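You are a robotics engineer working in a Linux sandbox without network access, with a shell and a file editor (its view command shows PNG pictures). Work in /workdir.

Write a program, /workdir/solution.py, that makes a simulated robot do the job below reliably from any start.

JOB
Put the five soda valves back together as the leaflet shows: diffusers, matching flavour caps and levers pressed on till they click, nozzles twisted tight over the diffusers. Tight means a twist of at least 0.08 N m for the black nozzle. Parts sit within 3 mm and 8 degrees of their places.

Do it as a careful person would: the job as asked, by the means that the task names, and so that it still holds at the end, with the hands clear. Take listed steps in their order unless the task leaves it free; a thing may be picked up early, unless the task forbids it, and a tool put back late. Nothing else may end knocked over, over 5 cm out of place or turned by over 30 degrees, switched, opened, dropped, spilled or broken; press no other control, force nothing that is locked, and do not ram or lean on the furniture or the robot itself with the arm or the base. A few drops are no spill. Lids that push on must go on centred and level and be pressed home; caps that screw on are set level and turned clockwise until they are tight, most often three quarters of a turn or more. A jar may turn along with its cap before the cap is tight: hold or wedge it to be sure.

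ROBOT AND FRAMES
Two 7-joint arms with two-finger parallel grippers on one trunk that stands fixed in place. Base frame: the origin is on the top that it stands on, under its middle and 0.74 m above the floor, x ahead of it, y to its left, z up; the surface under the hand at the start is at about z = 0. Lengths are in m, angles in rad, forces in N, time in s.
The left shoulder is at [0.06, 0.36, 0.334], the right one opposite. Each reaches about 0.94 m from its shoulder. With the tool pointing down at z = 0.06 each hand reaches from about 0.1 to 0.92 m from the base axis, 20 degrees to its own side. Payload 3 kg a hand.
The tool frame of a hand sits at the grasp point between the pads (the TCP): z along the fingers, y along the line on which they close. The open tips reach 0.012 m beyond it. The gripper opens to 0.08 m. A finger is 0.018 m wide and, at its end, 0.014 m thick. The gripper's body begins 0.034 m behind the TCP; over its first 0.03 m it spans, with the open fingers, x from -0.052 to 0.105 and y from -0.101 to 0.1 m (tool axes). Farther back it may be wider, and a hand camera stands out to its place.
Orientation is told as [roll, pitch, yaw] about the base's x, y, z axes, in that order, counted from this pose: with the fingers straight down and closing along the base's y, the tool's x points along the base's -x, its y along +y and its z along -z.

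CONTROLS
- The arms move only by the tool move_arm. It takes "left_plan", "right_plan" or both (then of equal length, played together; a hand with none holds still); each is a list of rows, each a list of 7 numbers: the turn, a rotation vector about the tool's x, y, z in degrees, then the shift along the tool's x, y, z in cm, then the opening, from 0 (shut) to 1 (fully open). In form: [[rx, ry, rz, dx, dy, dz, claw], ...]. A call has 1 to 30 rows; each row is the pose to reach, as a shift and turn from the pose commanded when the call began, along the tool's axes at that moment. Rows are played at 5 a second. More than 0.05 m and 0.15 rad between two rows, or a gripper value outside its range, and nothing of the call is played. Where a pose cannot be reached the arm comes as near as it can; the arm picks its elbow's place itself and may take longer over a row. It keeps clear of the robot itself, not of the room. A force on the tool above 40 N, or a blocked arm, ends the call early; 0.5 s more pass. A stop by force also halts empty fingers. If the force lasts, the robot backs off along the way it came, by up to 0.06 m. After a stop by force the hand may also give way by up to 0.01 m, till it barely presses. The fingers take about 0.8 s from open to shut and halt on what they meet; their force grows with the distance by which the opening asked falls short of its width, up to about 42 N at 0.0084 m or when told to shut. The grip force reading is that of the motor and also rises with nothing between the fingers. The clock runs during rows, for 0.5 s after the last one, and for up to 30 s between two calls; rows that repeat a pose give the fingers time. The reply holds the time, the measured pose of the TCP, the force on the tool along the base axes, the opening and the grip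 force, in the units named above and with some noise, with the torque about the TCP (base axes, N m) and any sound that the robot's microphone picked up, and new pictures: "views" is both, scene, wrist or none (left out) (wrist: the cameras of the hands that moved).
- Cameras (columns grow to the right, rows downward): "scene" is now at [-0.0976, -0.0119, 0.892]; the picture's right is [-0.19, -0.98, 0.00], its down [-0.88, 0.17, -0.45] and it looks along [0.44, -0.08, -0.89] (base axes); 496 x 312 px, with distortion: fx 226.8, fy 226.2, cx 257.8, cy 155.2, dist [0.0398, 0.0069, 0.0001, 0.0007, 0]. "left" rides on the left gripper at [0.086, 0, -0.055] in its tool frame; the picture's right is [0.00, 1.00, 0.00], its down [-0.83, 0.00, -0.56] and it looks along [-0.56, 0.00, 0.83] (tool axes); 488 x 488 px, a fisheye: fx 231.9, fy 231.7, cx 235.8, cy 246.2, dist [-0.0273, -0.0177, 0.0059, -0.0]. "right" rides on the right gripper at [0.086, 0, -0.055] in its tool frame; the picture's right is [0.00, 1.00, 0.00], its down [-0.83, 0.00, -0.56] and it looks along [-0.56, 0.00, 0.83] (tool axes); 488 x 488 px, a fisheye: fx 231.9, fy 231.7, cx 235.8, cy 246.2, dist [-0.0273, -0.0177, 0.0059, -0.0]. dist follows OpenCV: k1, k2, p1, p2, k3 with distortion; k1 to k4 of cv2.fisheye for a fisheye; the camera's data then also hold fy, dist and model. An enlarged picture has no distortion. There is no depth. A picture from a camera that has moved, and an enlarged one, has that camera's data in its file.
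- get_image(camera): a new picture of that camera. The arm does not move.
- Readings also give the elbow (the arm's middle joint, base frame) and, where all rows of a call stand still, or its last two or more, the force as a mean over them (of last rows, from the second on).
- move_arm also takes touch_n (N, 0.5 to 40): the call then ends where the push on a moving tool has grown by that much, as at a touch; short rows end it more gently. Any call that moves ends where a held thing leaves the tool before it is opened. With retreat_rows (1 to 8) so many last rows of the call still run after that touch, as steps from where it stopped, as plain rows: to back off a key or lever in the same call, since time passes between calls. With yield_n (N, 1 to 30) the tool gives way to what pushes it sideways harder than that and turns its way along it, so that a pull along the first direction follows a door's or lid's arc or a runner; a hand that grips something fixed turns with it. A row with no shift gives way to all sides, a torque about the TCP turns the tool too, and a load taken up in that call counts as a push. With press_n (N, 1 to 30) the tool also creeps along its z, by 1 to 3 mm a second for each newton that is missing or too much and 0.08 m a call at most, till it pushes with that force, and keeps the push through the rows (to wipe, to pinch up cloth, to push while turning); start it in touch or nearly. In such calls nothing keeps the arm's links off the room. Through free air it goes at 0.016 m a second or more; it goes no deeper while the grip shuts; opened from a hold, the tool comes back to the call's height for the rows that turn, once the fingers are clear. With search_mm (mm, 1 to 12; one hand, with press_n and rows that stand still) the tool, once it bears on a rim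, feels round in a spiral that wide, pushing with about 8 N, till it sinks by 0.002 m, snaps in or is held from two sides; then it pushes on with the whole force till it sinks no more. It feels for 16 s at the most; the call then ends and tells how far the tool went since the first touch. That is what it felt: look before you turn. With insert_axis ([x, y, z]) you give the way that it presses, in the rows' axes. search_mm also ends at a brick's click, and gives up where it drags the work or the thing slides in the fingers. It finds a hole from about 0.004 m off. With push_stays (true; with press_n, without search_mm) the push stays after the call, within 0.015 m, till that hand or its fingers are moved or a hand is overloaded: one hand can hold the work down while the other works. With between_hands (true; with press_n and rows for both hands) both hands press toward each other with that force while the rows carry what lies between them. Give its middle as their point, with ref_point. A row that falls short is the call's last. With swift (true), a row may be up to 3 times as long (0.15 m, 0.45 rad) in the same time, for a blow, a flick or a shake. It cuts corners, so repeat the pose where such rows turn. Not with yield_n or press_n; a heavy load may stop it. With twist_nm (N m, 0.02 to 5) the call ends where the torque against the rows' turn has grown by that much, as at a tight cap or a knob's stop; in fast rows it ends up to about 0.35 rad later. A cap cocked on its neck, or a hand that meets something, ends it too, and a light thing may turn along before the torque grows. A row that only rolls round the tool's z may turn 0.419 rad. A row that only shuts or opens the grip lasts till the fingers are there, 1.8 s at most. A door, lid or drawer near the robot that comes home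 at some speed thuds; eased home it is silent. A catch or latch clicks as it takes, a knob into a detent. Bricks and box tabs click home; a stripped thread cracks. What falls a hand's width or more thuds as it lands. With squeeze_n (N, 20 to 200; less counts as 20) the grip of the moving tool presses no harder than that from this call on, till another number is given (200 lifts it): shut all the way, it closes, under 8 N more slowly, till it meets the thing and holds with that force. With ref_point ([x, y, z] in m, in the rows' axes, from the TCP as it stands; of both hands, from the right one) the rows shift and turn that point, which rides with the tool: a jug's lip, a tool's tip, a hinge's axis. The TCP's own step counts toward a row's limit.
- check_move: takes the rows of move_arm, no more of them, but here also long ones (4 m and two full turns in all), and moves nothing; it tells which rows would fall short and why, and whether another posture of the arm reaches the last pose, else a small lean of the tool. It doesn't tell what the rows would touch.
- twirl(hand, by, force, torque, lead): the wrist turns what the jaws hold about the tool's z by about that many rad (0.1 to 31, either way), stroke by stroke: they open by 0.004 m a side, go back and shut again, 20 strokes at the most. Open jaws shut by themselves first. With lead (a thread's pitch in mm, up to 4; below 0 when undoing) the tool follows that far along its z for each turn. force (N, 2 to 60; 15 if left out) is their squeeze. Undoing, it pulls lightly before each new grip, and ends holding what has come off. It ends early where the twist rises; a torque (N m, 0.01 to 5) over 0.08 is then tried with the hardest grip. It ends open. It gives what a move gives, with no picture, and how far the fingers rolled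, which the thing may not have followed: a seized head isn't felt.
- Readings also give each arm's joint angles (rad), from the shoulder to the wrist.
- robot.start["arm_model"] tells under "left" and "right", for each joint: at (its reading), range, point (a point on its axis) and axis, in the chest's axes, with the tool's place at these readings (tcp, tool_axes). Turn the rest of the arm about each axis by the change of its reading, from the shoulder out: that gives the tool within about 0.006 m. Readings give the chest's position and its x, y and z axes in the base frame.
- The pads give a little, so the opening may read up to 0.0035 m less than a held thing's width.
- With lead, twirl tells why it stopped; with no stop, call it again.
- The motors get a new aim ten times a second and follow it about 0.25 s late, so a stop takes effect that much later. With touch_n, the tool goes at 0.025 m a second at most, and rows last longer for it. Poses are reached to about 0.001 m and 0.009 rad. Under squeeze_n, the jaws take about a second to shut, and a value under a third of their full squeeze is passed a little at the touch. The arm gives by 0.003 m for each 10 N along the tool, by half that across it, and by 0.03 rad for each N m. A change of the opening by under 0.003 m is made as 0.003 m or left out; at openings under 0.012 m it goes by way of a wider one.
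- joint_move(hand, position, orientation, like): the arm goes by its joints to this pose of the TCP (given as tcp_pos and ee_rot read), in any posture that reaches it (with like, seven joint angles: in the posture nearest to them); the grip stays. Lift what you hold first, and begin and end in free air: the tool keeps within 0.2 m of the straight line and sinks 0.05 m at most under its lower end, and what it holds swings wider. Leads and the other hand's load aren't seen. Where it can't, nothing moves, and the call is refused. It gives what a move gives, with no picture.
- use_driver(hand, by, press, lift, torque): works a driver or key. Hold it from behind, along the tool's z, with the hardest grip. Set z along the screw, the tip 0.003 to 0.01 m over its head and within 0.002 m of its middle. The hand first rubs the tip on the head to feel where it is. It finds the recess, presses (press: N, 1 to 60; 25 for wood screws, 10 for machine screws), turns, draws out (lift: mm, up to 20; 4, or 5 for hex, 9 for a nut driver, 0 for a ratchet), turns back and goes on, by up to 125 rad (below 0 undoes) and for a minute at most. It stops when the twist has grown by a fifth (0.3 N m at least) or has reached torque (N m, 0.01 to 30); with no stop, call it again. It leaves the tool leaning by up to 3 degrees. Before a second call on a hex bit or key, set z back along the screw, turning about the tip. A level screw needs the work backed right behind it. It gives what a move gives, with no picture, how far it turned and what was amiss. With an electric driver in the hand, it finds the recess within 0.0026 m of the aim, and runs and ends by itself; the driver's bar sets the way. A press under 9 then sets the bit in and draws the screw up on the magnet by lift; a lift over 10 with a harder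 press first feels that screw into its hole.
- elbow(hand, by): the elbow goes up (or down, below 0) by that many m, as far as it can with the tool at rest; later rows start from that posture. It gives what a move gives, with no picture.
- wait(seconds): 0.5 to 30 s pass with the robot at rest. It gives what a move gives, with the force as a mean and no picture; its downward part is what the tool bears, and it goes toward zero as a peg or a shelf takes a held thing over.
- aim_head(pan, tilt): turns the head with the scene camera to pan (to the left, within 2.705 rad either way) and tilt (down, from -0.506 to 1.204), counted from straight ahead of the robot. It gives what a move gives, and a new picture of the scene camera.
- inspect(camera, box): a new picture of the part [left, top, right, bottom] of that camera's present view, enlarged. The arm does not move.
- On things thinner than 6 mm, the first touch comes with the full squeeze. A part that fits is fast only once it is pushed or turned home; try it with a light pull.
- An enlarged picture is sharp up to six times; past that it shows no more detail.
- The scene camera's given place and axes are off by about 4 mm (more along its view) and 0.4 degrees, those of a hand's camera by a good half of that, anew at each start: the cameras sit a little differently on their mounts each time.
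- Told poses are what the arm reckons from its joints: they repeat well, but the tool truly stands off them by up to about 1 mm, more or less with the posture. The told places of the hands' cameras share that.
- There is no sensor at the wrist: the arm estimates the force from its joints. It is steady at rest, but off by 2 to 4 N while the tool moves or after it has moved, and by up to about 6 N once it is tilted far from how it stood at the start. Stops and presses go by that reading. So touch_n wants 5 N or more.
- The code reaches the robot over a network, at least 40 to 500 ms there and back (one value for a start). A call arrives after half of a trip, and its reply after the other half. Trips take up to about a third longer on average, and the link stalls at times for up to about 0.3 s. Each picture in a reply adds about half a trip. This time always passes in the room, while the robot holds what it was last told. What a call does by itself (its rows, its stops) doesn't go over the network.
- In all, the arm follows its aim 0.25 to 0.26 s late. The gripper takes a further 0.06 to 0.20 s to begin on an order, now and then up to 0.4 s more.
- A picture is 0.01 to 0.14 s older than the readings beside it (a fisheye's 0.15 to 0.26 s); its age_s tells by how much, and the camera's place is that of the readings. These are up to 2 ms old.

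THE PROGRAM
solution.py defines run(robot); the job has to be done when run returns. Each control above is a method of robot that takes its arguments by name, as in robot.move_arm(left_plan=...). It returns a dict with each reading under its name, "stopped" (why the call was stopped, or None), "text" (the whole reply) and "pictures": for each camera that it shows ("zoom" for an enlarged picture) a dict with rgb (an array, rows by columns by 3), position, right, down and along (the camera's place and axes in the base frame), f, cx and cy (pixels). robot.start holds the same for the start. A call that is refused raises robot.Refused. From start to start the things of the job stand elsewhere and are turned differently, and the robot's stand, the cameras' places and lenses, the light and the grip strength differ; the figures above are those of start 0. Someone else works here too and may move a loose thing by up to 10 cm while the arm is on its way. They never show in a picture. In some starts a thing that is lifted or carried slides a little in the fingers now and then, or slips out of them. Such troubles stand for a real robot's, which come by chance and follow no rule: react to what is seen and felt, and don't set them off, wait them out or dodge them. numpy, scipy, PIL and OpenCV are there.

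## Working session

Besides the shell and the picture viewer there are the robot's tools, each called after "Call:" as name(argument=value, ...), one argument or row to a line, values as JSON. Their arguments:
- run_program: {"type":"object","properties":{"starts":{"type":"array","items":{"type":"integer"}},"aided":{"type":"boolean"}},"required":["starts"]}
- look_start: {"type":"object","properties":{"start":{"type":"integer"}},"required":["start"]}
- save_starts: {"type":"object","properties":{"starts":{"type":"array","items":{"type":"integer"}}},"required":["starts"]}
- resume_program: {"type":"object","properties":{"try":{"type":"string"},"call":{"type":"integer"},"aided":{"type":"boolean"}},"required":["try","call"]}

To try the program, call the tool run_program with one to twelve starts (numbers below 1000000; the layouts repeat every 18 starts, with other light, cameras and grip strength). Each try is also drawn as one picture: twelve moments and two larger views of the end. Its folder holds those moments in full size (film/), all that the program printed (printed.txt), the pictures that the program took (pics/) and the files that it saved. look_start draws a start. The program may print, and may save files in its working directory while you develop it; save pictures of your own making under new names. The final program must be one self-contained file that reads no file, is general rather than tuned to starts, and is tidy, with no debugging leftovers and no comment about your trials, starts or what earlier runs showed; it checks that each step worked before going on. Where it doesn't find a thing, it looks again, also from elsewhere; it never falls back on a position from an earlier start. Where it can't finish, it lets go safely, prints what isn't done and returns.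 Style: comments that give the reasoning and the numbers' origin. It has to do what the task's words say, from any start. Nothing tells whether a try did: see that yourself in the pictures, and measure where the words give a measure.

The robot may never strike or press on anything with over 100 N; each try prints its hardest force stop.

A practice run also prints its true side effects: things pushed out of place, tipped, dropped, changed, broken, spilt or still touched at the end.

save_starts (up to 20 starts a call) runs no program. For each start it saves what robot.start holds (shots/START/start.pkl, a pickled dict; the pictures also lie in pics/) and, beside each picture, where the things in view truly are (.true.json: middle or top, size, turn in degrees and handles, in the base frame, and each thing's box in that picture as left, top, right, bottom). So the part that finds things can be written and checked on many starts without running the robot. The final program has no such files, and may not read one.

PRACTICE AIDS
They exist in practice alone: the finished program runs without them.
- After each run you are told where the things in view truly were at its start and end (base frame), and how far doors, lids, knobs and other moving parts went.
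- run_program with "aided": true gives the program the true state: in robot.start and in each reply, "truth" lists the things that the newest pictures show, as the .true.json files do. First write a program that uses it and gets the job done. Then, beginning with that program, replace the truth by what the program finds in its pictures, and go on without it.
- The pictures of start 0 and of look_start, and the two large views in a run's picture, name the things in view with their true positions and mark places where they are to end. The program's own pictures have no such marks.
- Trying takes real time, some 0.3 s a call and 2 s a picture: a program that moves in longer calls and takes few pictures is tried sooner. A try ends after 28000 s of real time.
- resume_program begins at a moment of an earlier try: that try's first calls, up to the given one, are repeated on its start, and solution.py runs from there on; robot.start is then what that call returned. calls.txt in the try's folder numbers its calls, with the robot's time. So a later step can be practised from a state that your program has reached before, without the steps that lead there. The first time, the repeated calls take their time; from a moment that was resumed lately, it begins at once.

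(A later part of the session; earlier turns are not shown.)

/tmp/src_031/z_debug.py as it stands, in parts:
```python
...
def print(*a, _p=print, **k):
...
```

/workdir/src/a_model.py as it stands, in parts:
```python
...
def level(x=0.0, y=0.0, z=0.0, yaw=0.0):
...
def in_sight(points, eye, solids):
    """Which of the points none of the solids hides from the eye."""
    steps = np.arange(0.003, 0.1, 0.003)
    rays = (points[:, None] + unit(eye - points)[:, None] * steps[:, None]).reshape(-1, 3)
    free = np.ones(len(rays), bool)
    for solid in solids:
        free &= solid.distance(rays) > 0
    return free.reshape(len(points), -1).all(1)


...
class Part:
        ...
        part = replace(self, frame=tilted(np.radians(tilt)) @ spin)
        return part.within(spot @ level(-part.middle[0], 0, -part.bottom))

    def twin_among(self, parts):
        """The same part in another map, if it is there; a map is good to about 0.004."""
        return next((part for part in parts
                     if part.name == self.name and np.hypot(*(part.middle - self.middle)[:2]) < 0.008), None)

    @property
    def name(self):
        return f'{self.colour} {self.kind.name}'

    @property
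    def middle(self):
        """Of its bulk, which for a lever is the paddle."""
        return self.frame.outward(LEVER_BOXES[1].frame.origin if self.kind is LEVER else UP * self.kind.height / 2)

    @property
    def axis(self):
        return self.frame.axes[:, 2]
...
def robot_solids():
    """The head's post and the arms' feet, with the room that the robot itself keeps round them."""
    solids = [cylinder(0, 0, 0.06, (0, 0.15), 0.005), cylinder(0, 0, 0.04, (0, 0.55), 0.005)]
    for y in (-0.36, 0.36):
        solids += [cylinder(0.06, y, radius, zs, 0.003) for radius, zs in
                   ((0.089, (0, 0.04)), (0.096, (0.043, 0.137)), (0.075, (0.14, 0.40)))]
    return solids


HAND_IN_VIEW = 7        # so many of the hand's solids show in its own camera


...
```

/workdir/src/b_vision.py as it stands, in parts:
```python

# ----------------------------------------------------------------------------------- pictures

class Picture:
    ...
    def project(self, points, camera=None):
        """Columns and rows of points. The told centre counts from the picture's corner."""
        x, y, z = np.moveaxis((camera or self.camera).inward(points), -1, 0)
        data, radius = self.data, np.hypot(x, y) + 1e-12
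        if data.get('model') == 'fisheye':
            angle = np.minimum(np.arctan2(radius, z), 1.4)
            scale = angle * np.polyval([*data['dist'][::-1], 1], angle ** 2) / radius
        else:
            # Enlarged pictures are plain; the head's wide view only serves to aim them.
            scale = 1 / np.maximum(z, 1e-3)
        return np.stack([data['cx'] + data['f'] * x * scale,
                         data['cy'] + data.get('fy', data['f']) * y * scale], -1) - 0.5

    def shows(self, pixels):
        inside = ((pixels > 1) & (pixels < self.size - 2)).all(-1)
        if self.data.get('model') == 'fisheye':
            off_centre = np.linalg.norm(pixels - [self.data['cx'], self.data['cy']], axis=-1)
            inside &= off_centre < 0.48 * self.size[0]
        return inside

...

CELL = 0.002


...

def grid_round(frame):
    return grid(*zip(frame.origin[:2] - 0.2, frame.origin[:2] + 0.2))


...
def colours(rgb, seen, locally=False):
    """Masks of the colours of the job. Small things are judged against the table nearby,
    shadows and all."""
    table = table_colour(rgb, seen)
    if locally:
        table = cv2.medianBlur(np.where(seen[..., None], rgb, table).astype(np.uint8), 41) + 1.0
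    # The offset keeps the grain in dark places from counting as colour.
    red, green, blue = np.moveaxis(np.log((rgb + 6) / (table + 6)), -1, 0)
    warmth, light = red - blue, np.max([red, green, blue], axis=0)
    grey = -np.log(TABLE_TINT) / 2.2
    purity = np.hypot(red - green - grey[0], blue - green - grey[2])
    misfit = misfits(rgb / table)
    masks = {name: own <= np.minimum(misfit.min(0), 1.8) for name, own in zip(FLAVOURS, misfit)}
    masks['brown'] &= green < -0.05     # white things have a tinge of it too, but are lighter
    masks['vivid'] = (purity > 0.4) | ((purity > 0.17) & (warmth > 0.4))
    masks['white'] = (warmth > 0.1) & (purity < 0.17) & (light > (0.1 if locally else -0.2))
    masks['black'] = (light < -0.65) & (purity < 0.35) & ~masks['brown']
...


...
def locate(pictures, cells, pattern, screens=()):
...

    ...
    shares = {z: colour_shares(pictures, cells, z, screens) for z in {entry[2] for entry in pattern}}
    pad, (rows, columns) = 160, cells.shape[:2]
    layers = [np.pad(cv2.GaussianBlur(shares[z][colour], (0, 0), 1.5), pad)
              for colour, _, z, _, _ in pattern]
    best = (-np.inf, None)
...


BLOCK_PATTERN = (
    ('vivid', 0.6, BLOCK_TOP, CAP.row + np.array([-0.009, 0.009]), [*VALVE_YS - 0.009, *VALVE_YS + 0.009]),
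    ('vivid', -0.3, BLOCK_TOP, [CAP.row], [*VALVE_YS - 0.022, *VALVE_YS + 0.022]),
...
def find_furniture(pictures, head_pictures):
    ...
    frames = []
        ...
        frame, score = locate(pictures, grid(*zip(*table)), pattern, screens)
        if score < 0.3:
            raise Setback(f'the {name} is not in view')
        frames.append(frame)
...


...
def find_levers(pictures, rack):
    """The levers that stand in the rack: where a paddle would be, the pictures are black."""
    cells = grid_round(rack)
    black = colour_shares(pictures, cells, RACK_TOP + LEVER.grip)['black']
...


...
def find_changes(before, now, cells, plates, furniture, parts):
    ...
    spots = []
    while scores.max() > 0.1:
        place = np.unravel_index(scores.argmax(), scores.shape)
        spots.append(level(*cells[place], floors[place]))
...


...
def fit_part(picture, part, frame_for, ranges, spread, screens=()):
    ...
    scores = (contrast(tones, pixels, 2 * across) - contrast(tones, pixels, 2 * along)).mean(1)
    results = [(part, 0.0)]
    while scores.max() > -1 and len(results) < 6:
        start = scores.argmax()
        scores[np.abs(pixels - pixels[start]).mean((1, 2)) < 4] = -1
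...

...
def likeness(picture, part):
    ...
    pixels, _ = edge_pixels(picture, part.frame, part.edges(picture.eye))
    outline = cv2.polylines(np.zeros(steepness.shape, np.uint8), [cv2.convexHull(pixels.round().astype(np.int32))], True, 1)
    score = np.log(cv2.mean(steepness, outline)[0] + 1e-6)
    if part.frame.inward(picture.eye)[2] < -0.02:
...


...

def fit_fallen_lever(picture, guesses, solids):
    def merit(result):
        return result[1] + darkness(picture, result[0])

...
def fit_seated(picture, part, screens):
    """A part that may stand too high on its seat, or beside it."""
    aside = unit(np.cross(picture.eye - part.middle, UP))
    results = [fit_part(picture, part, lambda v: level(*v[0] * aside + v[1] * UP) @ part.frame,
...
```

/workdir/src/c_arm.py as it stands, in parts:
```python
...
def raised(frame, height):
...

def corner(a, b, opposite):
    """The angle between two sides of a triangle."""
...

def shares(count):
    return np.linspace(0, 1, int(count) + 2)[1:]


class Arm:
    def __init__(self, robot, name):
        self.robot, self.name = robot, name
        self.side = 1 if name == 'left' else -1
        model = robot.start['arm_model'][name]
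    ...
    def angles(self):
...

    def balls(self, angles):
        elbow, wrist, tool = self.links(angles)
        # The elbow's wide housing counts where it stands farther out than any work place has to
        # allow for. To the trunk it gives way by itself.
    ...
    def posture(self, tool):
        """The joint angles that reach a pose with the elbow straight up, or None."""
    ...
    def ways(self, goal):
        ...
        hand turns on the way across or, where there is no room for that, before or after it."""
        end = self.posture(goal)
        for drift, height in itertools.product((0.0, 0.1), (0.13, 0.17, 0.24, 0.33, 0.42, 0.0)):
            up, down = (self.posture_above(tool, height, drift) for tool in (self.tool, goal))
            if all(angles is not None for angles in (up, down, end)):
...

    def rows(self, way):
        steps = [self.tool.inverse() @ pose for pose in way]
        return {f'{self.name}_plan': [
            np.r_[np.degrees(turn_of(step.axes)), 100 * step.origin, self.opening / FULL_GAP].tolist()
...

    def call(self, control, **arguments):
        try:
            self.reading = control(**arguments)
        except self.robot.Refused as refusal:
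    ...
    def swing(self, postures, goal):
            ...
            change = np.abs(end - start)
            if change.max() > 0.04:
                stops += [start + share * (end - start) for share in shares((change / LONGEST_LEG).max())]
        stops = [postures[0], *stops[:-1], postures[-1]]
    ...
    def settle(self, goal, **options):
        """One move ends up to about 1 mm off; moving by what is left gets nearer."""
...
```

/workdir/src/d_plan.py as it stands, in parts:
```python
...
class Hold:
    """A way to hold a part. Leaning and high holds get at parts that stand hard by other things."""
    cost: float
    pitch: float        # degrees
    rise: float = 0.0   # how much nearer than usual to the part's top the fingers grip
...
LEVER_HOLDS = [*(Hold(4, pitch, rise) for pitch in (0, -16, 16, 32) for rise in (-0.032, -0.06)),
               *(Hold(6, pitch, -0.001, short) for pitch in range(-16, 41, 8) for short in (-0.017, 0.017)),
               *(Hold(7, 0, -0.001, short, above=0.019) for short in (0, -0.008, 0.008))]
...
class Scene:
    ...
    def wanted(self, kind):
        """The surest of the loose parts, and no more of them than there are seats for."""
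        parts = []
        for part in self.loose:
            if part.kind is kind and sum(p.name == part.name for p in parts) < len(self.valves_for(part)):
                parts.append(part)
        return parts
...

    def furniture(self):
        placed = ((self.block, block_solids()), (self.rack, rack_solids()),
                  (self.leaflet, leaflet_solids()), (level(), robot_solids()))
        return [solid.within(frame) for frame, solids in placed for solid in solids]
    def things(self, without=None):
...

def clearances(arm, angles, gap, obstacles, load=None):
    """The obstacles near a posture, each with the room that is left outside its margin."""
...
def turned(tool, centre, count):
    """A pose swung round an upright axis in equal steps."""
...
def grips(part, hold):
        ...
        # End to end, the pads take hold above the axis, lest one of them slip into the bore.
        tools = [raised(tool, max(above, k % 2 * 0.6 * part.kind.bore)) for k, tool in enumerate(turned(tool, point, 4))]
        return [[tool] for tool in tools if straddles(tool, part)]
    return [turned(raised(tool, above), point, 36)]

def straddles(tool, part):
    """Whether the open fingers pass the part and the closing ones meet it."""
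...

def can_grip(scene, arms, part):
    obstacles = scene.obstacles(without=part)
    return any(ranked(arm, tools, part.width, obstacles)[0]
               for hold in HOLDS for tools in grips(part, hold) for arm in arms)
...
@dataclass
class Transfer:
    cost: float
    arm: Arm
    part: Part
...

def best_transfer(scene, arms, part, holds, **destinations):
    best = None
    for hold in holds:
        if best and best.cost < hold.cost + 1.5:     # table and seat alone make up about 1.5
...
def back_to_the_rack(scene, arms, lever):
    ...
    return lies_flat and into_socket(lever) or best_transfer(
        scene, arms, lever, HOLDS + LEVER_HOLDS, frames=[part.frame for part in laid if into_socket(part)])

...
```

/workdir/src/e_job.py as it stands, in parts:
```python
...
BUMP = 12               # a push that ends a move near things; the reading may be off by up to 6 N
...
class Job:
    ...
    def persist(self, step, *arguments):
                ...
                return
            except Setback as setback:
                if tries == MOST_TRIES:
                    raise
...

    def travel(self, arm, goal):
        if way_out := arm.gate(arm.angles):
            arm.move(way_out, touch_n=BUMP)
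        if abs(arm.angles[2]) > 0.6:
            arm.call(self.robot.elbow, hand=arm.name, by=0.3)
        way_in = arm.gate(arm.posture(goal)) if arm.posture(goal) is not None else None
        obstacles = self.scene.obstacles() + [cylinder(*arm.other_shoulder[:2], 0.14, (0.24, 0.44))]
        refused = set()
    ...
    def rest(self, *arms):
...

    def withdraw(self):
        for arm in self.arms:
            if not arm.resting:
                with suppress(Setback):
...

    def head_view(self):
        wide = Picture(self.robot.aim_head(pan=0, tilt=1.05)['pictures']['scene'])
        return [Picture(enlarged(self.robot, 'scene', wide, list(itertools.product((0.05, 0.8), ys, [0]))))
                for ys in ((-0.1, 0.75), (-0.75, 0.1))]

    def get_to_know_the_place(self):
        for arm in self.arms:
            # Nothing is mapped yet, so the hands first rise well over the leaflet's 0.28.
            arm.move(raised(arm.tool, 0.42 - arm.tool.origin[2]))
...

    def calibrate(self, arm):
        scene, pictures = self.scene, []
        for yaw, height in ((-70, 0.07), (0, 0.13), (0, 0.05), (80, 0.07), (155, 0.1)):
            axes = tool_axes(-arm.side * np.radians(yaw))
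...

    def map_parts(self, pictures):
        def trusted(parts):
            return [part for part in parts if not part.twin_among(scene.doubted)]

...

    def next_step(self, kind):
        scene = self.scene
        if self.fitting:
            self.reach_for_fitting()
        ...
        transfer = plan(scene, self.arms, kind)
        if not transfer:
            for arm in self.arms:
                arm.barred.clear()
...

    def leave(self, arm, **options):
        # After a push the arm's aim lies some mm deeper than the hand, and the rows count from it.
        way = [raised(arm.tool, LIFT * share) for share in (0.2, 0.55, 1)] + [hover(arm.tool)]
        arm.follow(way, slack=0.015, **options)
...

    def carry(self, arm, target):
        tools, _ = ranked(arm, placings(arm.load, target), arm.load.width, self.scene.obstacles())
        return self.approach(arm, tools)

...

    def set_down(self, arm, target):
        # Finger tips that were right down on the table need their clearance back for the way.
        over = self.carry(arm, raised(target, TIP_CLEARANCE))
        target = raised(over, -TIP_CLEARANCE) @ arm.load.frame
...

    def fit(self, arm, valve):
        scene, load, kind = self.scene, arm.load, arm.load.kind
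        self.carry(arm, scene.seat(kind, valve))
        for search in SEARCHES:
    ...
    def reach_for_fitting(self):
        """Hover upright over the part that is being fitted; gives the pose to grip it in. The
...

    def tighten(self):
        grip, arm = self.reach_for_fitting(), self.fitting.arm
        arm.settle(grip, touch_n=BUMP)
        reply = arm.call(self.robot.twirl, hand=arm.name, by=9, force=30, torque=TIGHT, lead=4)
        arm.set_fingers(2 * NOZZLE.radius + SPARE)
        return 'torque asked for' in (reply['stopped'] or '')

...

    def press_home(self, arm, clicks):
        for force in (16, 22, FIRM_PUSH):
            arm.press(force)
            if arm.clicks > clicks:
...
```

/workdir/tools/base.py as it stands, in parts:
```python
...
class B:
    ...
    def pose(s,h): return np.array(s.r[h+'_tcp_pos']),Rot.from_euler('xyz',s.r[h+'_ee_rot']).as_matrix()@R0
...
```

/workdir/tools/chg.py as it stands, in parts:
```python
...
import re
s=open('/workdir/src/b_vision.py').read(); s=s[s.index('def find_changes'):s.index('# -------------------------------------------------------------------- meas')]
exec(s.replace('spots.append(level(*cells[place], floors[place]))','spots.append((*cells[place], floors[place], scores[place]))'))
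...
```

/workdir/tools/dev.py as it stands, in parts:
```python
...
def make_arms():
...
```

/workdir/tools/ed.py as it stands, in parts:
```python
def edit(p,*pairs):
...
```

```bash
cd /workdir/tools && python3 - <<'E'
from ed import edit
edit('a_model.py',
'''    """Which of the points none of the solids hides from the eye."""
    steps = np.arange(0.003, 0.1, 0.003)
''','''    """Which of the points none of the solids hides from the eye."""
    steps = np.arange(0.003, 0.1, 0.003)    # shorter than the thinnest solid, a lever's stem, is thick
''',
'''    @property
    def middle(self):
        """Of its bulk, which for a lever is the paddle."""
''','''    @property
    def middle(self):
        """The middle of its bulk, which for a lever is the paddle."""
''',
'''    """The head's post and the arms' feet, with the room that the robot itself keeps round them."""
''','''    """The head's post and the arms' feet, with the room that the robot itself keeps round them.
    The data sheet puts the shoulders at x = 0.06 and y = +-0.36."""
''',
'''# ----------------------------------------------------------------------------------- pictures''' if False else '''HAND_IN_VIEW = 7        # so many of the hand's solids show in its own camera
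''','''HAND_IN_VIEW = 7        # so many of the hand's solids show in its own camera: fingers and palm
''')
edit('b_vision.py',
'''            angle = np.minimum(np.arctan2(radius, z), 1.4)
''','''            angle = np.minimum(np.arctan2(radius, z), 1.4)      # well outside the view the formula fails
''',
'''        if self.data.get('model') == 'fisheye':
            off_centre''','''        if self.data.get('model') == 'fisheye':     # its picture is a disc with a dark rim
            off_centre''',
'''CELL = 0.002
''','''CELL = 0.002    # of the maps; the smallest part is nine cells wide
''',
'''def grid_round(frame):
''','''def grid_round(frame):
    """Cells enough for the longest thing on the table, the block."""
''',
'''    # The offset keeps the grain in dark places from counting as colour.
''','''    # In logarithms, so 0.1 is a tenth more than the table and -0.65 about half of it. The offset
    # keeps the grain in dark places from counting as colour.
''',
'''    pad, (rows, columns) = 160, cells.shape[:2]
''','''    pad, (rows, columns) = 160, cells.shape[:2]     # no pattern reaches that many cells from its middle
''',
'''BLOCK_PATTERN = (
''','''# The block is known by its five rings and five white bosses, rack and leaflet by their white
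# outlines: points just inside an outline count for a place, points just outside against it.
BLOCK_PATTERN = (
''',
'''        if score < 0.3:
''','''        if score < 0.3:     # of the 1 that a wholly visible thing would get
''',
'''    """The levers that stand in the rack: where a paddle would be, the pictures are black."""
''','''    """The levers that stand in the rack: a paddle covers half of a small disc round its middle."""
''',
'''    parts = []
    while scores.max(initial=0) > 0.42 and len(parts) < 40:
''','''    parts = []
    # Nearly half of the views have to agree. False finds do no harm: a close look weeds them out.
    while scores.max(initial=0) > 0.42 and len(parts) < 40:
''',
'''    while scores.max() > 0.1:
''','''    while scores.max() > 0.1:       # a part that is thin, or shows in one view only, gives little more
''',
'''    results = [(part, 0.0)]
    while''','''    results = [(part, 0.0)]
    # The five best trials that differ by more than that 1 mm are refined.
    while''',
'''    outline = cv2.polylines(np.zeros(steepness.shape, np.uint8), [cv2.convexHull(pixels.round().astype(np.int32))], True, 1)
''','''    hull = cv2.convexHull(pixels.round().astype(np.int32))
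    outline = cv2.polylines(np.zeros(steepness.shape, np.uint8), [hull], True, 1)
''',
'''def fit_fallen_lever(picture, guesses, solids):
''','''def fit_fallen_lever(picture, guesses, solids):
    """A lever that lies in about one of the guessed ways, but perhaps across other things."""
''',
'''    """A part that may stand too high on its seat, or beside it."""
''','''    """A part that may stand beside its seat, or too high by up to the depth of a lever's slot."""
''')
edit('c_arm.py',
'''class Arm:
    def __init__''','''class Arm:
    """One arm with its hand and camera."""

    def __init__''',
'''def corner(a, b, opposite):''','''def corner(a, b, opposite):''',
'''def shares(count):
''','''def shares(count):
    """Equal steps up to 1, at least this many of them."""
''',
'''    def balls(self, angles):
        elbow''','''    def balls(self, angles):
        """The middles of the balls that stand for the arm behind the hand."""
        elbow''',
'''        end = self.posture(goal)
        for drift''','''        end = self.posture(goal)
        # The heights take a hand or its load over nozzles, levers and leaflet; with 0 it stays as low as it is.
        for drift''',
'''    def rows(self, way):
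''','''    def rows(self, way):
        """The argument of move_arm for a list of poses."""
''',
'''    def call(self, control, **arguments):
''','''    def call(self, control, **arguments):
        """Every reply is checked for a click and for a load that has gone."""
''',
'''            if change.max() > 0.04:
''','''            if change.max() > 0.04:     # a smaller one is made along with the next leg
''')
edit('d_plan.py',
'''    cost: float
    pitch: float ''','''    cost: float         # 1 is as bad as coming right up to the margin of one obstacle
    pitch: float ''',
'''               *(Hold(6, pitch, -0.001, short) for pitch in range(-16, 41, 8) for short in (-0.017, 0.017)),''',
'''               *(Hold(6 + k, pitch, -0.001, side * short) for k, short in enumerate((0.017, 0.019))
                 for side in (-1, 1) for pitch in (0, -8, 8, 16, 24, 32)),''',
'''    def furniture(self):
''','''    def furniture(self):
        """The solids of all that stays where it is."""
''',
'''def clearances(arm''','''def clearances(arm''',
'''def can_grip(scene, arms, part):
''','''def can_grip(scene, arms, part):
    """Whether a hand gets at a part in one of the holds that do for fitting it."""
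''',
'''class Transfer:
    cost''','''class Transfer:
    """A part's way from where it is to a valve or, with no valve, to a better place."""
    cost''',
'''def best_transfer(scene, arms, part, holds, **destinations):
''','''def best_transfer(scene, arms, part, holds, **destinations):
    """The holds come cheapest first, so the search ends where no later one can be better."""
''')
edit('d_plan.py','''HOLDS + LEVER_HOLDS, frames''','''HOLDS + sorted(LEVER_HOLDS), frames''')
edit('e_job.py',
'''    def travel(self, arm, goal):
        if way_out''','''    def travel(self, arm, goal):
        """Go to a pose through free air, with 0.02 to spare if there is such a way."""
        if way_out''',
'''        if abs(arm.angles[2]) > 0.6:
''','''        if abs(arm.angles[2]) > 0.6:        # twirling swivels the elbow away from where ways begin
''',
'''        obstacles = self.scene.obstacles() + [cylinder''','''        # The other arm's shoulder housing turns with it, so all the room that it can sweep is avoided.
        obstacles = self.scene.obstacles() + [cylinder''',
'''    def withdraw(self):
''','''    def withdraw(self):
        """Get out from among the things, put down what is held and go to rest."""
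''',
'''    def head_view(self):
''','''    def head_view(self):
        """The two halves of the table. The head sees its rim where the hands hide it from themselves."""
''',
'''    def get_to_know_the_place(self):
''','''    def get_to_know_the_place(self):
        """Find the furniture, calibrate both cameras on the block and map the parts."""
''',
'''    def calibrate(self, arm):
''','''    def calibrate(self, arm):
        """Look at the rings from different heights, and turned as far as the wrist goes."""
''',
'''    def map_parts(self, pictures):
''','''    def map_parts(self, pictures):
        """Parts are sought by their colours and, if that fails, by what has changed on the table."""
''',
'''    def next_step(self, kind):
''','''    def next_step(self, kind):
        """Finish the part that is on its way home, or else move one more."""
''',
'''        if not transfer:
            for arm''','''        if not transfer:        # the next try may use any pose again, and pass things more closely
            for arm''',
'''    def leave(self, arm, **options):
''','''    def leave(self, arm, **options):
        """Rise to the hovering pose."""
''',
'''    def carry(self, arm, target):
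''','''    def carry(self, arm, target):
        """Hover with the held part over its target; gives the pose that would put it there."""
''',
'''    def set_down(self, arm, target):
''','''    def set_down(self, arm, target):
        """Put the held part on the table or, a lever, into a socket of the rack."""
''',
'''    def fit(self, arm, valve):
''','''    def fit(self, arm, valve):
        """Bring the held part to its seat, put it on and let go of it."""
''',
'''    def tighten(self):
        grip, arm = self.reach_for_fitting(), self.fitting.arm
        arm.settle(grip, touch_n=BUMP)
''','''    def tighten(self):
        """Twist the nozzle on; tells whether it has stood the full torque."""
        grip, arm = self.reach_for_fitting(), self.fitting.arm
        arm.settle(grip, touch_n=BUMP)
        # It sinks by about 0.003 in three quarters of a turn, and twice that turn is allowed for.
''',
'''    def press_home(self, arm, clicks):
''','''    def press_home(self, arm, clicks):
        """Push harder step by step till one more click is heard; tells whether it was."""
''')
E
cd ..; tools/build.sh final; awk 'length>110' solution.py | wc -l; awk 'length>120 {print FILENAME":"FNR": "length}' src/[a-y]*.py
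```

```text
2057 solution.py
25
src/d_plan.py:197: 121
```

```bash
cd /workdir/tools && python3 - <<'E'
from ed import edit
edit('d_plan.py',
'''        tools = [raised(tool, max(above, k % 2 * 0.6 * part.kind.bore)) for k, tool in enumerate(turned(tool, point, 4))]
        return [[tool] for tool in tools if straddles(tool, part)]
''','''        heights = 2 * [above, max(above, 0.6 * part.kind.bore)]
        return [[tool] for tool in map(raised, turned(tool, point, 4), heights) if straddles(tool, part)]
''')
edit('e_job.py',
'''The two halves of the table. The head sees its rim where the hands hide it from themselves.''',
'''The two halves of the table from the head, which sees more of its rim than the hands do.''',
'''    except Setback as setback:
        print(f'Giving up''','''    except (Setback, robot.Refused) as setback:
        print(f'Giving up''')
E
cd ..; tools/build.sh final; cat > /tmp/t10.py <<'E'
exec(open('/workdir/tools/dev.py').read())
for arm in make_arms():
    for ahead, inward in ((0, 0), (0.12, 0), (0.06, 0.12)):
        print(arm.posture(level(ahead, -arm.side * inward) @ arm.rest) is not None, end=' ')
E
python /tmp/t10.py; cp -r src /tmp/src_034
```

```text
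2057 solution.py
True True True True True True 
```

Call:
run_program(
  starts=[200,201,202,203,204,205,206,207,208,209],
)

```text
start 200: the program ran to its end; ended at 1189 s after 720 calls; force stops 0; side effects: none; picture: runs/034_start200/film.png
truly, at the start (base frame, m): white diffuser middle [0.507, 0.411, 0.011], turned 57.0 degrees; white diffuser middle [0.21, 0.555, 0.011], turned -111.0 degrees; white diffuser middle [0.186, 0.122, 0.011], turned 153.0 degrees; white diffuser middle [0.222, 0.484, 0.011], turned -46.0 degrees; white diffuser middle [0.562, 0.479, 0.011], turned -135.0 degrees; black nozzle middle [0.525, 0.563, 0.022], turned 44.0 degrees; black nozzle middle [0.445, 0.321, 0.022], turned 105.0 degrees; black nozzle middle [0.166, 0.217, 0.022], turned -142.0 degrees; black nozzle middle [0.382, 0.402, 0.022], turned -19.0 degrees; black nozzle middle [0.416, 0.254, 0.022], turned 29.0 degrees; brown flavour cap middle [0.435, -0.044, 0.009], turned 72.0 degrees; orange flavour cap middle [0.413, -0.349, 0.009], turned -40.0 degrees; blue flavour cap middle [0.125, -0.219, 0.009], turned -131.0 degrees; green flavour cap middle [0.287, -0.234, 0.009], turned -19.0 degrees; red flavour cap middle [0.444, 0.056, 0.009], turned 17.0 degrees; cup lever middle [0.375, -0.155, 0.05], turned -90.0 degrees
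truly, at the end (base frame, m): white diffuser middle [0.315, 0.12, 0.067], turned 67.0 degrees; white diffuser middle [0.315, 0.188, 0.067], turned -131.0 degrees; white diffuser middle [0.315, 0.256, 0.067], turned 156.0 degrees; black nozzle middle [0.315, -0.016, 0.072], turned -164.0 degrees; black nozzle middle [0.315, 0.12, 0.072], turned -104.0 degrees; black nozzle middle [0.315, 0.188, 0.072], turned -2.0 degrees; black nozzle middle [0.315, 0.052, 0.072], turned 71.0 degrees; black nozzle middle [0.315, 0.256, 0.072], turned -119.0 degrees; brown flavour cap middle [0.263, 0.256, 0.059], turned 47.0 degrees; orange flavour cap middle [0.263, 0.188, 0.059], turned -121.0 degrees; blue flavour cap middle [0.263, 0.12, 0.059], turned 30.0 degrees; green flavour cap middle [0.263, 0.052, 0.059], turned -30.0 degrees; red flavour cap middle [0.263, -0.016, 0.059], turned -164.0 degrees; cup lever middle [0.367, 0.188, 0.094], turned -90.0 degrees; cup lever middle [0.367, 0.12, 0.094], turned -90.0 degrees; cup lever middle [0.367, 0.052, 0.094], turned -90.0 degrees

start 201: the program ran to its end; ended at 1237 s after 753 calls; force stops 0; side effects: none; picture: runs/034_start201/film.png
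truly, at the start (base frame, m): white diffuser middle [0.09, 0.22, 0.011], turned -11.0 degrees; white diffuser middle [0.442, 0.333, 0.011], turned 175.0 degrees; white diffuser middle [0.241, 0.093, 0.011], turned 118.0 degrees; white diffuser middle [0.206, 0.153, 0.011], turned 30.0 degrees; white diffuser middle [0.235, 0.246, 0.011], turned 46.0 degrees; black nozzle middle [0.314, 0.224, 0.022], turned -159.0 degrees; black nozzle middle [0.401, 0.194, 0.022], turned 144.0 degrees; black nozzle middle [0.448, 0.282, 0.022], turned -2.0 degrees; black nozzle middle [0.472, -0.024, 0.022], turned -30.0 degrees; black nozzle middle [0.221, 0.386, 0.022], turned -161.0 degrees; brown flavour cap middle [0.653, -0.269, 0.009], turned -95.0 degrees; orange flavour cap middle [0.328, -0.313, 0.009], turned -18.0 degrees; blue flavour cap middle [0.521, -0.263, 0.009], turned 27.0 degrees; green flavour cap middle [0.383, -0.402, 0.009], turned -33.0 degrees; red flavour cap middle [0.313, -0.242, 0.009], turned 56.0 degrees; cup lever middle [0.425, -0.305, 0.05], turned -90.0 degrees
truly, at the end (base frame, m): white diffuser middle [0.365, -0.03, 0.067], turned -106.0 degrees; black nozzle middle [0.365, 0.106, 0.072], turned 92.0 degrees; black nozzle middle [0.365, -0.03, 0.072], turned 100.0 degrees; black nozzle middle [0.365, -0.166, 0.072], turned 130.0 degrees; black nozzle middle [0.365, 0.038, 0.072], turned -150.0 degrees; black nozzle middle [0.365, -0.098, 0.072], turned 39.0 degrees; brown flavour cap middle [0.313, 0.106, 0.059], turned 179.0 degrees; orange flavour cap middle [0.313, 0.038, 0.059], turned 22.0 degrees; blue flavour cap middle [0.313, -0.03, 0.059], turned 176.0 degrees; green flavour cap middle [0.313, -0.098, 0.059], turned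 -53.0 degrees; red flavour cap middle [0.313, -0.166, 0.059], turned 162.0 degrees; cup lever middle [0.417, 0.038, 0.094], turned -90.0 degrees; cup lever middle [0.417, 0.106, 0.094], turned -90.0 degrees; cup lever middle [0.417, -0.03, 0.094], turned -90.0 degrees; cup lever middle [0.417, -0.098, 0.094], turned -90.0 degrees; cup lever middle [0.417, -0.166, 0.094], turned -90.0 degrees
Looking again: the right arm does not get there

start 202: the program ran to its end; ended at 1234 s after 734 calls; force stops 0; side effects: none; picture: runs/034_start202/film.png
truly, at the start (base frame, m): white diffuser middle [0.64, 0.085, 0.011], turned -173.0 degrees; white diffuser middle [0.235, -0.093, 0.011], turned -102.0 degrees; white diffuser middle [0.193, 0.033, 0.011], turned -23.0 degrees; white diffuser middle [0.159, -0.061, 0.011], turned 81.0 degrees; white diffuser middle [0.483, -0.04, 0.011], turned 13.0 degrees; black nozzle middle [0.19, 0.125, 0.022], turned 0.0 degrees; black nozzle middle [0.11, -0.089, 0.022], turned 179.0 degrees; black nozzle middle [0.473, -0.12, 0.022], turned -60.0 degrees; black nozzle middle [0.462, 0.06, 0.022], turned -104.0 degrees; black nozzle middle [0.287, 0.117, 0.022], turned 132.0 degrees; brown flavour cap middle [0.586, -0.554, 0.009], turned -99.0 degrees; orange flavour cap middle [0.655, -0.473, 0.009], turned -107.0 degrees; blue flavour cap middle [0.263, -0.136, 0.009], turned 124.0 degrees; green flavour cap middle [0.272, -0.458, 0.009], turned -179.0 degrees; cup lever middle [0.425, -0.405, 0.05], turned -90.0 degrees; cup lever middle [0.425, -0.465, 0.05], turned -90.0 degrees
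truly, at the end (base frame, m): white diffuser middle [0.365, -0.198, 0.067], turned -125.0 degrees; white diffuser middle [0.365, -0.266, 0.067], turned -63.0 degrees; white diffuser middle [0.365, 0.006, 0.067], turned 59.0 degrees; black nozzle middle [0.365, 0.006, 0.072], turned 129.0 degrees; black nozzle middle [0.365, -0.062, 0.072], turned 74.0 degrees; black nozzle middle [0.365, -0.198, 0.072], turned -169.0 degrees; black nozzle middle [0.365, -0.13, 0.072], turned -87.0 degrees; black nozzle middle [0.365, -0.266, 0.072], turned 24.0 degrees; brown flavour cap middle [0.313, 0.006, 0.059], turned -123.0 degrees; orange flavour cap middle [0.313, -0.062, 0.059], turned 142.0 degrees; blue flavour cap middle [0.313, -0.13, 0.059], turned 123.0 degrees; green flavour cap middle [0.313, -0.198, 0.059], turned 61.0 degrees; red flavour cap middle [0.313, -0.266, 0.059], turned 45.0 degrees; cup lever middle [0.417, -0.198, 0.094], turned -90.0 degrees; cup lever middle [0.417, -0.062, 0.094], turned -90.0 degrees; cup lever middle [0.417, -0.266, 0.094], turned -90.0 degrees

start 203: the program ran to its end; ended at 1253 s after 730 calls; force stops 0; side effects: none; picture: runs/034_start203/film.png
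truly, at the start (base frame, m): white diffuser middle [0.484, 0.051, 0.011], turned -58.0 degrees; white diffuser middle [0.263, 0.199, 0.011], turned 179.0 degrees; white diffuser middle [0.35, 0.261, 0.011], turned 47.0 degrees; white diffuser middle [0.162, 0.019, 0.011], turned 170.0 degrees; white diffuser middle [0.217, 0.306, 0.011], turned -89.0 degrees; black nozzle middle [0.187, -0.063, 0.022], turned -68.0 degrees; black nozzle middle [0.24, 0.378, 0.022], turned 179.0 degrees; black nozzle middle [0.51, -0.17, 0.022], turned 123.0 degrees; black nozzle middle [0.32, 0.364, 0.022], turned 67.0 degrees; black nozzle middle [0.453, 0.304, 0.022], turned -57.0 degrees; brown flavour cap middle [0.437, -0.358, 0.009], turned 164.0 degrees; orange flavour cap middle [0.236, -0.151, 0.009], turned -136.0 degrees; blue flavour cap middle [0.543, -0.362, 0.009], turned -152.0 degrees; green flavour cap middle [0.18, -0.14, 0.009], turned -158.0 degrees; red flavour cap middle [0.191, -0.294, 0.009], turned 33.0 degrees; cup lever middle [0.425, -0.405, 0.05], turned -90.0 degrees
truly, at the end (base frame, m): white diffuser middle [0.365, -0.198, 0.067], turned -58.0 degrees; white diffuser middle [0.365, -0.266, 0.067], turned 67.0 degrees; white diffuser middle [0.365, -0.062, 0.067], turned -18.0 degrees; black nozzle middle [0.365, -0.13, 0.072], turned 49.0 degrees; black nozzle middle [0.365, -0.062, 0.072], turned 32.0 degrees; black nozzle middle [0.365, -0.198, 0.072], turned -126.0 degrees; black nozzle middle [0.365, 0.006, 0.072], turned -161.0 degrees; black nozzle middle [0.365, -0.266, 0.072], turned 94.0 degrees; brown flavour cap middle [0.313, 0.006, 0.059], turned -120.0 degrees; orange flavour cap middle [0.313, -0.062, 0.059], turned -135.0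 degrees; blue flavour cap middle [0.313, -0.13, 0.059], turned 18.0 degrees; green flavour cap middle [0.313, -0.198, 0.059], turned -158.0 degrees; red flavour cap middle [0.313, -0.266, 0.059], turned 153.0 degrees; cup lever middle [0.417, 0.006, 0.094], turned -90.0 degrees; cup lever middle [0.417, -0.062, 0.094], turned -90.0 degrees; cup lever middle [0.417, -0.266, 0.094], turned -90.0 degrees

start 204: the program ran to its end; ended at 1131 s after 765 calls; force stops 0; side effects: none; picture: runs/034_start204/film.png
truly, at the start (base frame, m): white diffuser middle [0.477, 0.124, 0.011], turned 61.0 degrees; white diffuser middle [0.534, 0.226, 0.011], turned -135.0 degrees; white diffuser middle [0.46, 0.326, 0.011], turned -70.0 degrees; white diffuser middle [0.282, 0.238, 0.011], turned -173.0 degrees; white diffuser middle [0.37, 0.297, 0.011], turned 67.0 degrees; black nozzle middle [0.279, 0.299, 0.022], turned 21.0 degrees; black nozzle middle [0.55, 0.285, 0.022], turned 112.0 degrees; black nozzle middle [0.467, 0.027, 0.022], turned 58.0 degrees; black nozzle middle [0.239, 0.173, 0.022], turned 107.0 degrees; black nozzle middle [0.26, 0.039, 0.022], turned -19.0 degrees; brown flavour cap middle [0.367, -0.324, 0.009], turned -102.0 degrees; orange flavour cap middle [0.237, -0.284, 0.009], turned -153.0 degrees; blue flavour cap middle [0.457, -0.511, 0.009], turned -55.0 degrees; green flavour cap middle [0.213, -0.093, 0.009], turned 134.0 degrees; cup lever middle [0.425, -0.305, 0.05], turned -90.0 degrees; cup lever middle [0.425, -0.365, 0.05], turned -90.0 degrees
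truly, at the end (base frame, m): white diffuser middle [0.365, 0.038, 0.067], turned -56.0 degrees; white diffuser middle [0.365, 0.106, 0.067], turned -70.0 degrees; white diffuser middle [0.365, -0.03, 0.067], turned -81.0 degrees; black nozzle middle [0.365, 0.106, 0.072], turned 151.0 degrees; black nozzle middle [0.365, -0.166, 0.072], turned -77.0 degrees; black nozzle middle [0.365, 0.038, 0.072], turned 178.0 degrees; black nozzle middle [0.365, -0.03, 0.072], turned -87.0 degrees; black nozzle middle [0.365, -0.098, 0.072], turned 101.0 degrees; brown flavour cap middle [0.313, 0.106, 0.059], turned -117.0 degrees; orange flavour cap middle [0.313, 0.038, 0.059], turned -18.0 degrees; blue flavour cap middle [0.313, -0.03, 0.059], turned -125.0 degrees; green flavour cap middle [0.313, -0.098, 0.059], turned 134.0 degrees; red flavour cap middle [0.313, -0.166, 0.059], turned -114.0 degrees; cup lever middle [0.417, 0.038, 0.094], turned -90.0 degrees; cup lever middle [0.417, -0.166, 0.094], turned -90.0 degrees; cup lever middle [0.417, 0.106, 0.094], turned -90.0 degrees
Looking again: the fingers missed the white diffuser

start 205: the program ran to its end; ended at 1668 s after 826 calls; force stops 0; side effects: none; picture: runs/034_start205/film.png
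truly, at the start (base frame, m): white diffuser middle [0.251, -0.016, 0.011], turned 3.0 degrees; white diffuser middle [0.455, 0.334, 0.011], turned 75.0 degrees; white diffuser middle [0.27, 0.115, 0.011], turned 149.0 degrees; white diffuser middle [0.183, 0.333, 0.011], turned 33.0 degrees; white diffuser middle [0.506, 0.113, 0.011], turned 7.0 degrees; black nozzle middle [0.378, 0.431, 0.022], turned -35.0 degrees; black nozzle middle [0.267, 0.379, 0.022], turned 120.0 degrees; black nozzle middle [0.162, 0.155, 0.022], turned -26.0 degrees; black nozzle middle [0.518, 0.36, 0.022], turned -65.0 degrees; black nozzle middle [0.259, 0.254, 0.022], turned -47.0 degrees; brown flavour cap middle [0.206, -0.277, 0.009], turned 138.0 degrees; orange flavour cap middle [0.266, -0.192, 0.009], turned 125.0 degrees; blue flavour cap middle [0.477, -0.163, 0.009], turned 55.0 degrees; green flavour cap middle [0.546, -0.34, 0.009], turned -22.0 degrees; red flavour cap middle [0.281, -0.293, 0.009], turned 6.0 degrees; cup lever middle [0.425, -0.305, 0.05], turned -90.0 degrees
truly, at the end (base frame, m): white diffuser middle [0.365, -0.03, 0.067], turned -177.0 degrees; white diffuser middle [0.365, 0.106, 0.067], turned 77.0 degrees; white diffuser middle [0.365, 0.038, 0.067], turned 149.0 degrees; black nozzle middle [0.365, -0.166, 0.072], turned 127.0 degrees; black nozzle middle [0.365, -0.098, 0.072], turned -95.0 degrees; black nozzle middle [0.365, -0.03, 0.072], turned 120.0 degrees; black nozzle middle [0.365, 0.106, 0.072], turned 89.0 degrees; black nozzle middle [0.365, 0.038, 0.072], turned 59.0 degrees; brown flavour cap middle [0.313, 0.106, 0.059], turned -17.0 degrees; orange flavour cap middle [0.313, 0.038, 0.059], turned 123.0 degrees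; blue flavour cap middle [0.313, -0.03, 0.059], turned -105.0 degrees; green flavour cap middle [0.313, -0.098, 0.059], turned -105.0 degrees; red flavour cap middle [0.313, -0.166, 0.059], turned -18.0 degrees; cup lever middle [0.417, -0.098, 0.094], turned -90.0 degrees; cup lever middle [0.417, 0.038, 0.094], turned -90.0 degrees; cup lever middle [0.417, 0.106, 0.094], turned -90.0 degrees
Looking again: the right arm does not get there

start 206: the program ran to its end; ended at 1162 s after 768 calls; force stops 0; side effects: none; picture: runs/034_start206/film.png
truly, at the start (base frame, m): white diffuser middle [0.345, 0.349, 0.011], turned -127.0 degrees; white diffuser middle [0.467, 0.115, 0.011], turned 19.0 degrees; white diffuser middle [0.434, 0.249, 0.011], turned -22.0 degrees; white diffuser middle [0.451, 0.348, 0.011], turned 166.0 degrees; white diffuser middle [0.314, 0.39, 0.011], turned -128.0 degrees; black nozzle middle [0.31, 0.223, 0.022], turned -71.0 degrees; black nozzle middle [0.266, 0.153, 0.022], turned -77.0 degrees; black nozzle middle [0.49, -0.15, 0.022], turned -136.0 degrees; black nozzle middle [0.168, 0.168, 0.022], turned 29.0 degrees; black nozzle middle [0.442, 0.194, 0.022], turned 119.0 degrees; brown flavour cap middle [0.188, -0.055, 0.009], turned 39.0 degrees; orange flavour cap middle [0.26, -0.194, 0.009], turned 93.0 degrees; blue flavour cap middle [0.098, -0.231, 0.009], turned 24.0 degrees; green flavour cap middle [0.372, -0.485, 0.009], turned 97.0 degrees; red flavour cap middle [0.252, -0.072, 0.009], turned 140.0 degrees; cup lever middle [0.425, -0.305, 0.05], turned -90.0 degrees
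truly, at the end (base frame, m): white diffuser middle [0.365, -0.03, 0.067], turned -93.0 degrees; black nozzle middle [0.365, 0.106, 0.072], turned 21.0 degrees; black nozzle middle [0.365, -0.03, 0.072], turned 85.0 degrees; black nozzle middle [0.365, -0.098, 0.072], turned -174.0 degrees; black nozzle middle [0.365, 0.038, 0.072], turned -79.0 degrees; black nozzle middle [0.365, -0.166, 0.072], turned 1.0 degrees; brown flavour cap middle [0.313, 0.106, 0.059], turned 16.0 degrees; orange flavour cap middle [0.313, 0.038, 0.059], turned 81.0 degrees; blue flavour cap middle [0.313, -0.03, 0.059], turned 161.0 degrees; green flavour cap middle [0.313, -0.098, 0.059], turned 87.0 degrees; red flavour cap middle [0.313, -0.166, 0.059], turned 144.0 degrees; cup lever middle [0.417, -0.098, 0.094], turned -91.0 degrees; cup lever middle [0.417, 0.038, 0.094], turned -90.0 degrees; cup lever middle [0.417, -0.03, 0.094], turned -90.0 degrees; cup lever middle [0.417, 0.106, 0.094], turned -90.0 degrees; cup lever middle [0.417, -0.166, 0.094], turned -90.0 degrees

start 207: the program ran to its end; ended at 1301 s after 794 calls; force stops 1, the hardest at 40 N; side effects: none; picture: runs/034_start207/film.png
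truly, at the start (base frame, m): white diffuser middle [0.586, 0.243, 0.011], turned -104.0 degrees; white diffuser middle [0.223, 0.371, 0.011], turned -127.0 degrees; white diffuser middle [0.28, 0.372, 0.011], turned 150.0 degrees; white diffuser middle [0.301, 0.447, 0.011], turned 65.0 degrees; white diffuser middle [0.283, 0.511, 0.011], turned 135.0 degrees; black nozzle middle [0.379, 0.346, 0.022], turned -111.0 degrees; black nozzle middle [0.104, 0.122, 0.022], turned -154.0 degrees; black nozzle middle [0.476, 0.016, 0.022], turned -101.0 degrees; black nozzle middle [0.265, 0.12, 0.022], turned 47.0 degrees; black nozzle middle [0.357, 0.278, 0.022], turned -92.0 degrees; brown flavour cap middle [0.406, -0.252, 0.009], turned 47.0 degrees; orange flavour cap middle [0.194, -0.102, 0.009], turned -168.0 degrees; blue flavour cap middle [0.52, -0.274, 0.009], turned -65.0 degrees; green flavour cap middle [0.457, -0.213, 0.009], turned 19.0 degrees; red flavour cap middle [0.293, -0.313, 0.009], turned 100.0 degrees; cup lever middle [0.425, -0.305, 0.05], turned -90.0 degrees
truly, at the end (base frame, m): white diffuser middle [0.365, 0.106, 0.067], turned -79.0 degrees; white diffuser middle [0.365, -0.03, 0.067], turned -99.0 degrees; white diffuser middle [0.365, -0.098, 0.067], turned 75.0 degrees; white diffuser middle [0.365, 0.038, 0.067], turned -165.0 degrees; black nozzle middle [0.365, -0.166, 0.072], turned -11.0 degrees; black nozzle middle [0.365, -0.098, 0.072], turned 37.0 degrees; black nozzle middle [0.365, 0.038, 0.072], turned 140.0 degrees; black nozzle middle [0.365, -0.03, 0.072], turned -176.0 degrees; black nozzle middle [0.365, 0.106, 0.072], turned 119.0 degrees; brown flavour cap middle [0.313, 0.106, 0.059], turned 132.0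 degrees; orange flavour cap middle [0.313, 0.038, 0.059], turned -167.0 degrees; blue flavour cap middle [0.313, -0.03, 0.059], turned 80.0 degrees; green flavour cap middle [0.313, -0.098, 0.059], turned 89.0 degrees; red flavour cap middle [0.313, -0.166, 0.059], turned 86.0 degrees; cup lever middle [0.417, -0.03, 0.094], turned -90.0 degrees; cup lever middle [0.417, -0.166, 0.094], turned -90.0 degrees
Looking again: stopped in row 2 (right hand): the force on the tool passed its limit at 40 N (the readings are from after the stop); the commanded pose is now the measured one
Looking again: the black lever is not on its seat

start 208: the program ran to its end; ended at 1298 s after 745 calls; force stops 0; side effects: none; picture: runs/034_start208/film.png
truly, at the start (base frame, m): white diffuser middle [0.294, 0.441, 0.011], turned -16.0 degrees; white diffuser middle [0.472, 0.543, 0.011], turned 139.0 degrees; white diffuser middle [0.249, 0.308, 0.011], turned 72.0 degrees; white diffuser middle [0.234, 0.216, 0.011], turned 45.0 degrees; white diffuser middle [0.546, 0.152, 0.011], turned -118.0 degrees; black nozzle middle [0.334, 0.496, 0.022], turned -29.0 degrees; black nozzle middle [0.492, 0.041, 0.022], turned 107.0 degrees; black nozzle middle [0.214, 0.382, 0.022], turned 0.0 degrees; black nozzle middle [0.506, 0.285, 0.022], turned -113.0 degrees; black nozzle middle [0.576, 0.444, 0.022], turned -15.0 degrees; brown flavour cap middle [0.497, -0.022, 0.009], turned 7.0 degrees; orange flavour cap middle [0.359, -0.217, 0.009], turned -12.0 degrees; blue flavour cap middle [0.243, -0.341, 0.009], turned -127.0 degrees; green flavour cap middle [0.213, -0.262, 0.009], turned 36.0 degrees; red flavour cap middle [0.486, -0.378, 0.009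], turned 26.0 degrees; cup lever middle [0.425, -0.205, 0.05], turned -90.0 degrees
truly, at the end (base frame, m): white diffuser middle [0.365, 0.002, 0.067], turned 120.0 degrees; white diffuser middle [0.365, 0.07, 0.067], turned 122.0 degrees; white diffuser middle [0.365, -0.066, 0.067], turned 46.0 degrees; black nozzle middle [0.365, 0.07, 0.072], turned 108.0 degrees; black nozzle middle [0.365, 0.002, 0.072], turned -143.0 degrees; black nozzle middle [0.365, 0.138, 0.072], turned -158.0 degrees; black nozzle middle [0.365, 0.206, 0.072], turned 37.0 degrees; black nozzle middle [0.365, -0.066, 0.072], turned 137.0 degrees; brown flavour cap middle [0.313, 0.206, 0.059], turned 162.0 degrees; orange flavour cap middle [0.313, 0.138, 0.059], turned 18.0 degrees; blue flavour cap middle [0.313, 0.07, 0.059], turned 18.0 degrees; green flavour cap middle [0.313, 0.002, 0.059], turned -128.0 degrees; red flavour cap middle [0.313, -0.066, 0.059], turned -60.0 degrees; cup lever middle [0.417, 0.138, 0.094], turned -90.0 degrees; cup lever middle [0.417, 0.206, 0.094], turned -90.0 degrees; cup lever middle [0.417, -0.066, 0.094], turned -90.0 degrees

start 209: the program ran to its end; ended at 1244 s after 754 calls; force stops 1, the hardest at 40 N; side effects: none; picture: runs/034_start209/film.png
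truly, at the start (base frame, m): white diffuser middle [0.385, 0.278, 0.011], turned 155.0 degrees; white diffuser middle [0.259, 0.275, 0.011], turned 110.0 degrees; white diffuser middle [0.303, 0.547, 0.011], turned 126.0 degrees; white diffuser middle [0.21, 0.281, 0.011], turned -116.0 degrees; white diffuser middle [0.506, 0.113, 0.011], turned -95.0 degrees; black nozzle middle [0.408, 0.37, 0.022], turned 156.0 degrees; black nozzle middle [0.23, 0.427, 0.022], turned -78.0 degrees; black nozzle middle [0.565, 0.465, 0.022], turned -160.0 degrees; black nozzle middle [0.48, 0.282, 0.022], turned 88.0 degrees; black nozzle middle [0.504, 0.027, 0.022], turned 137.0 degrees; brown flavour cap middle [0.498, -0.083, 0.009], turned -147.0 degrees; orange flavour cap middle [0.116, -0.179, 0.009], turned -9.0 degrees; blue flavour cap middle [0.369, -0.148, 0.009], turned -98.0 degrees; green flavour cap middle [0.24, -0.095, 0.009], turned 54.0 degrees; red flavour cap middle [0.541, -0.256, 0.009], turned 112.0 degrees; cup lever middle [0.425, -0.205, 0.05], turned -90.0 degrees
truly, at the end (base frame, m): white diffuser middle [0.365, -0.066, 0.067], turned -115.0 degrees; black nozzle middle [0.365, 0.206, 0.072], turned 6.0 degrees; black nozzle middle [0.365, 0.002, 0.072], turned -78.0 degrees; black nozzle middle [0.365, -0.066, 0.072], turned 50.0 degrees; black nozzle middle [0.365, 0.07, 0.072], turned -134.0 degrees; black nozzle middle [0.365, 0.138, 0.072], turned -110.0 degrees; brown flavour cap middle [0.313, 0.206, 0.059], turned -171.0 degrees; orange flavour cap middle [0.313, 0.138, 0.059], turned 143.0 degrees; blue flavour cap middle [0.313, 0.07, 0.059], turned 162.0 degrees; green flavour cap middle [0.313, 0.002, 0.059], turned 63.0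 degrees; red flavour cap middle [0.313, -0.066, 0.059], turned -74.0 degrees; cup lever middle [0.417, 0.138, 0.094], turned -90.0 degrees; cup lever middle [0.417, 0.002, 0.094], turned -90.0 degrees; cup lever middle [0.417, -0.066, 0.094], turned -90.0 degrees; cup lever middle [0.417, 0.206, 0.094], turned -91.0 degrees; cup lever middle [0.417, 0.07, 0.094], turned -90.0 degrees
Looking again: the white diffuser is not where it was
```

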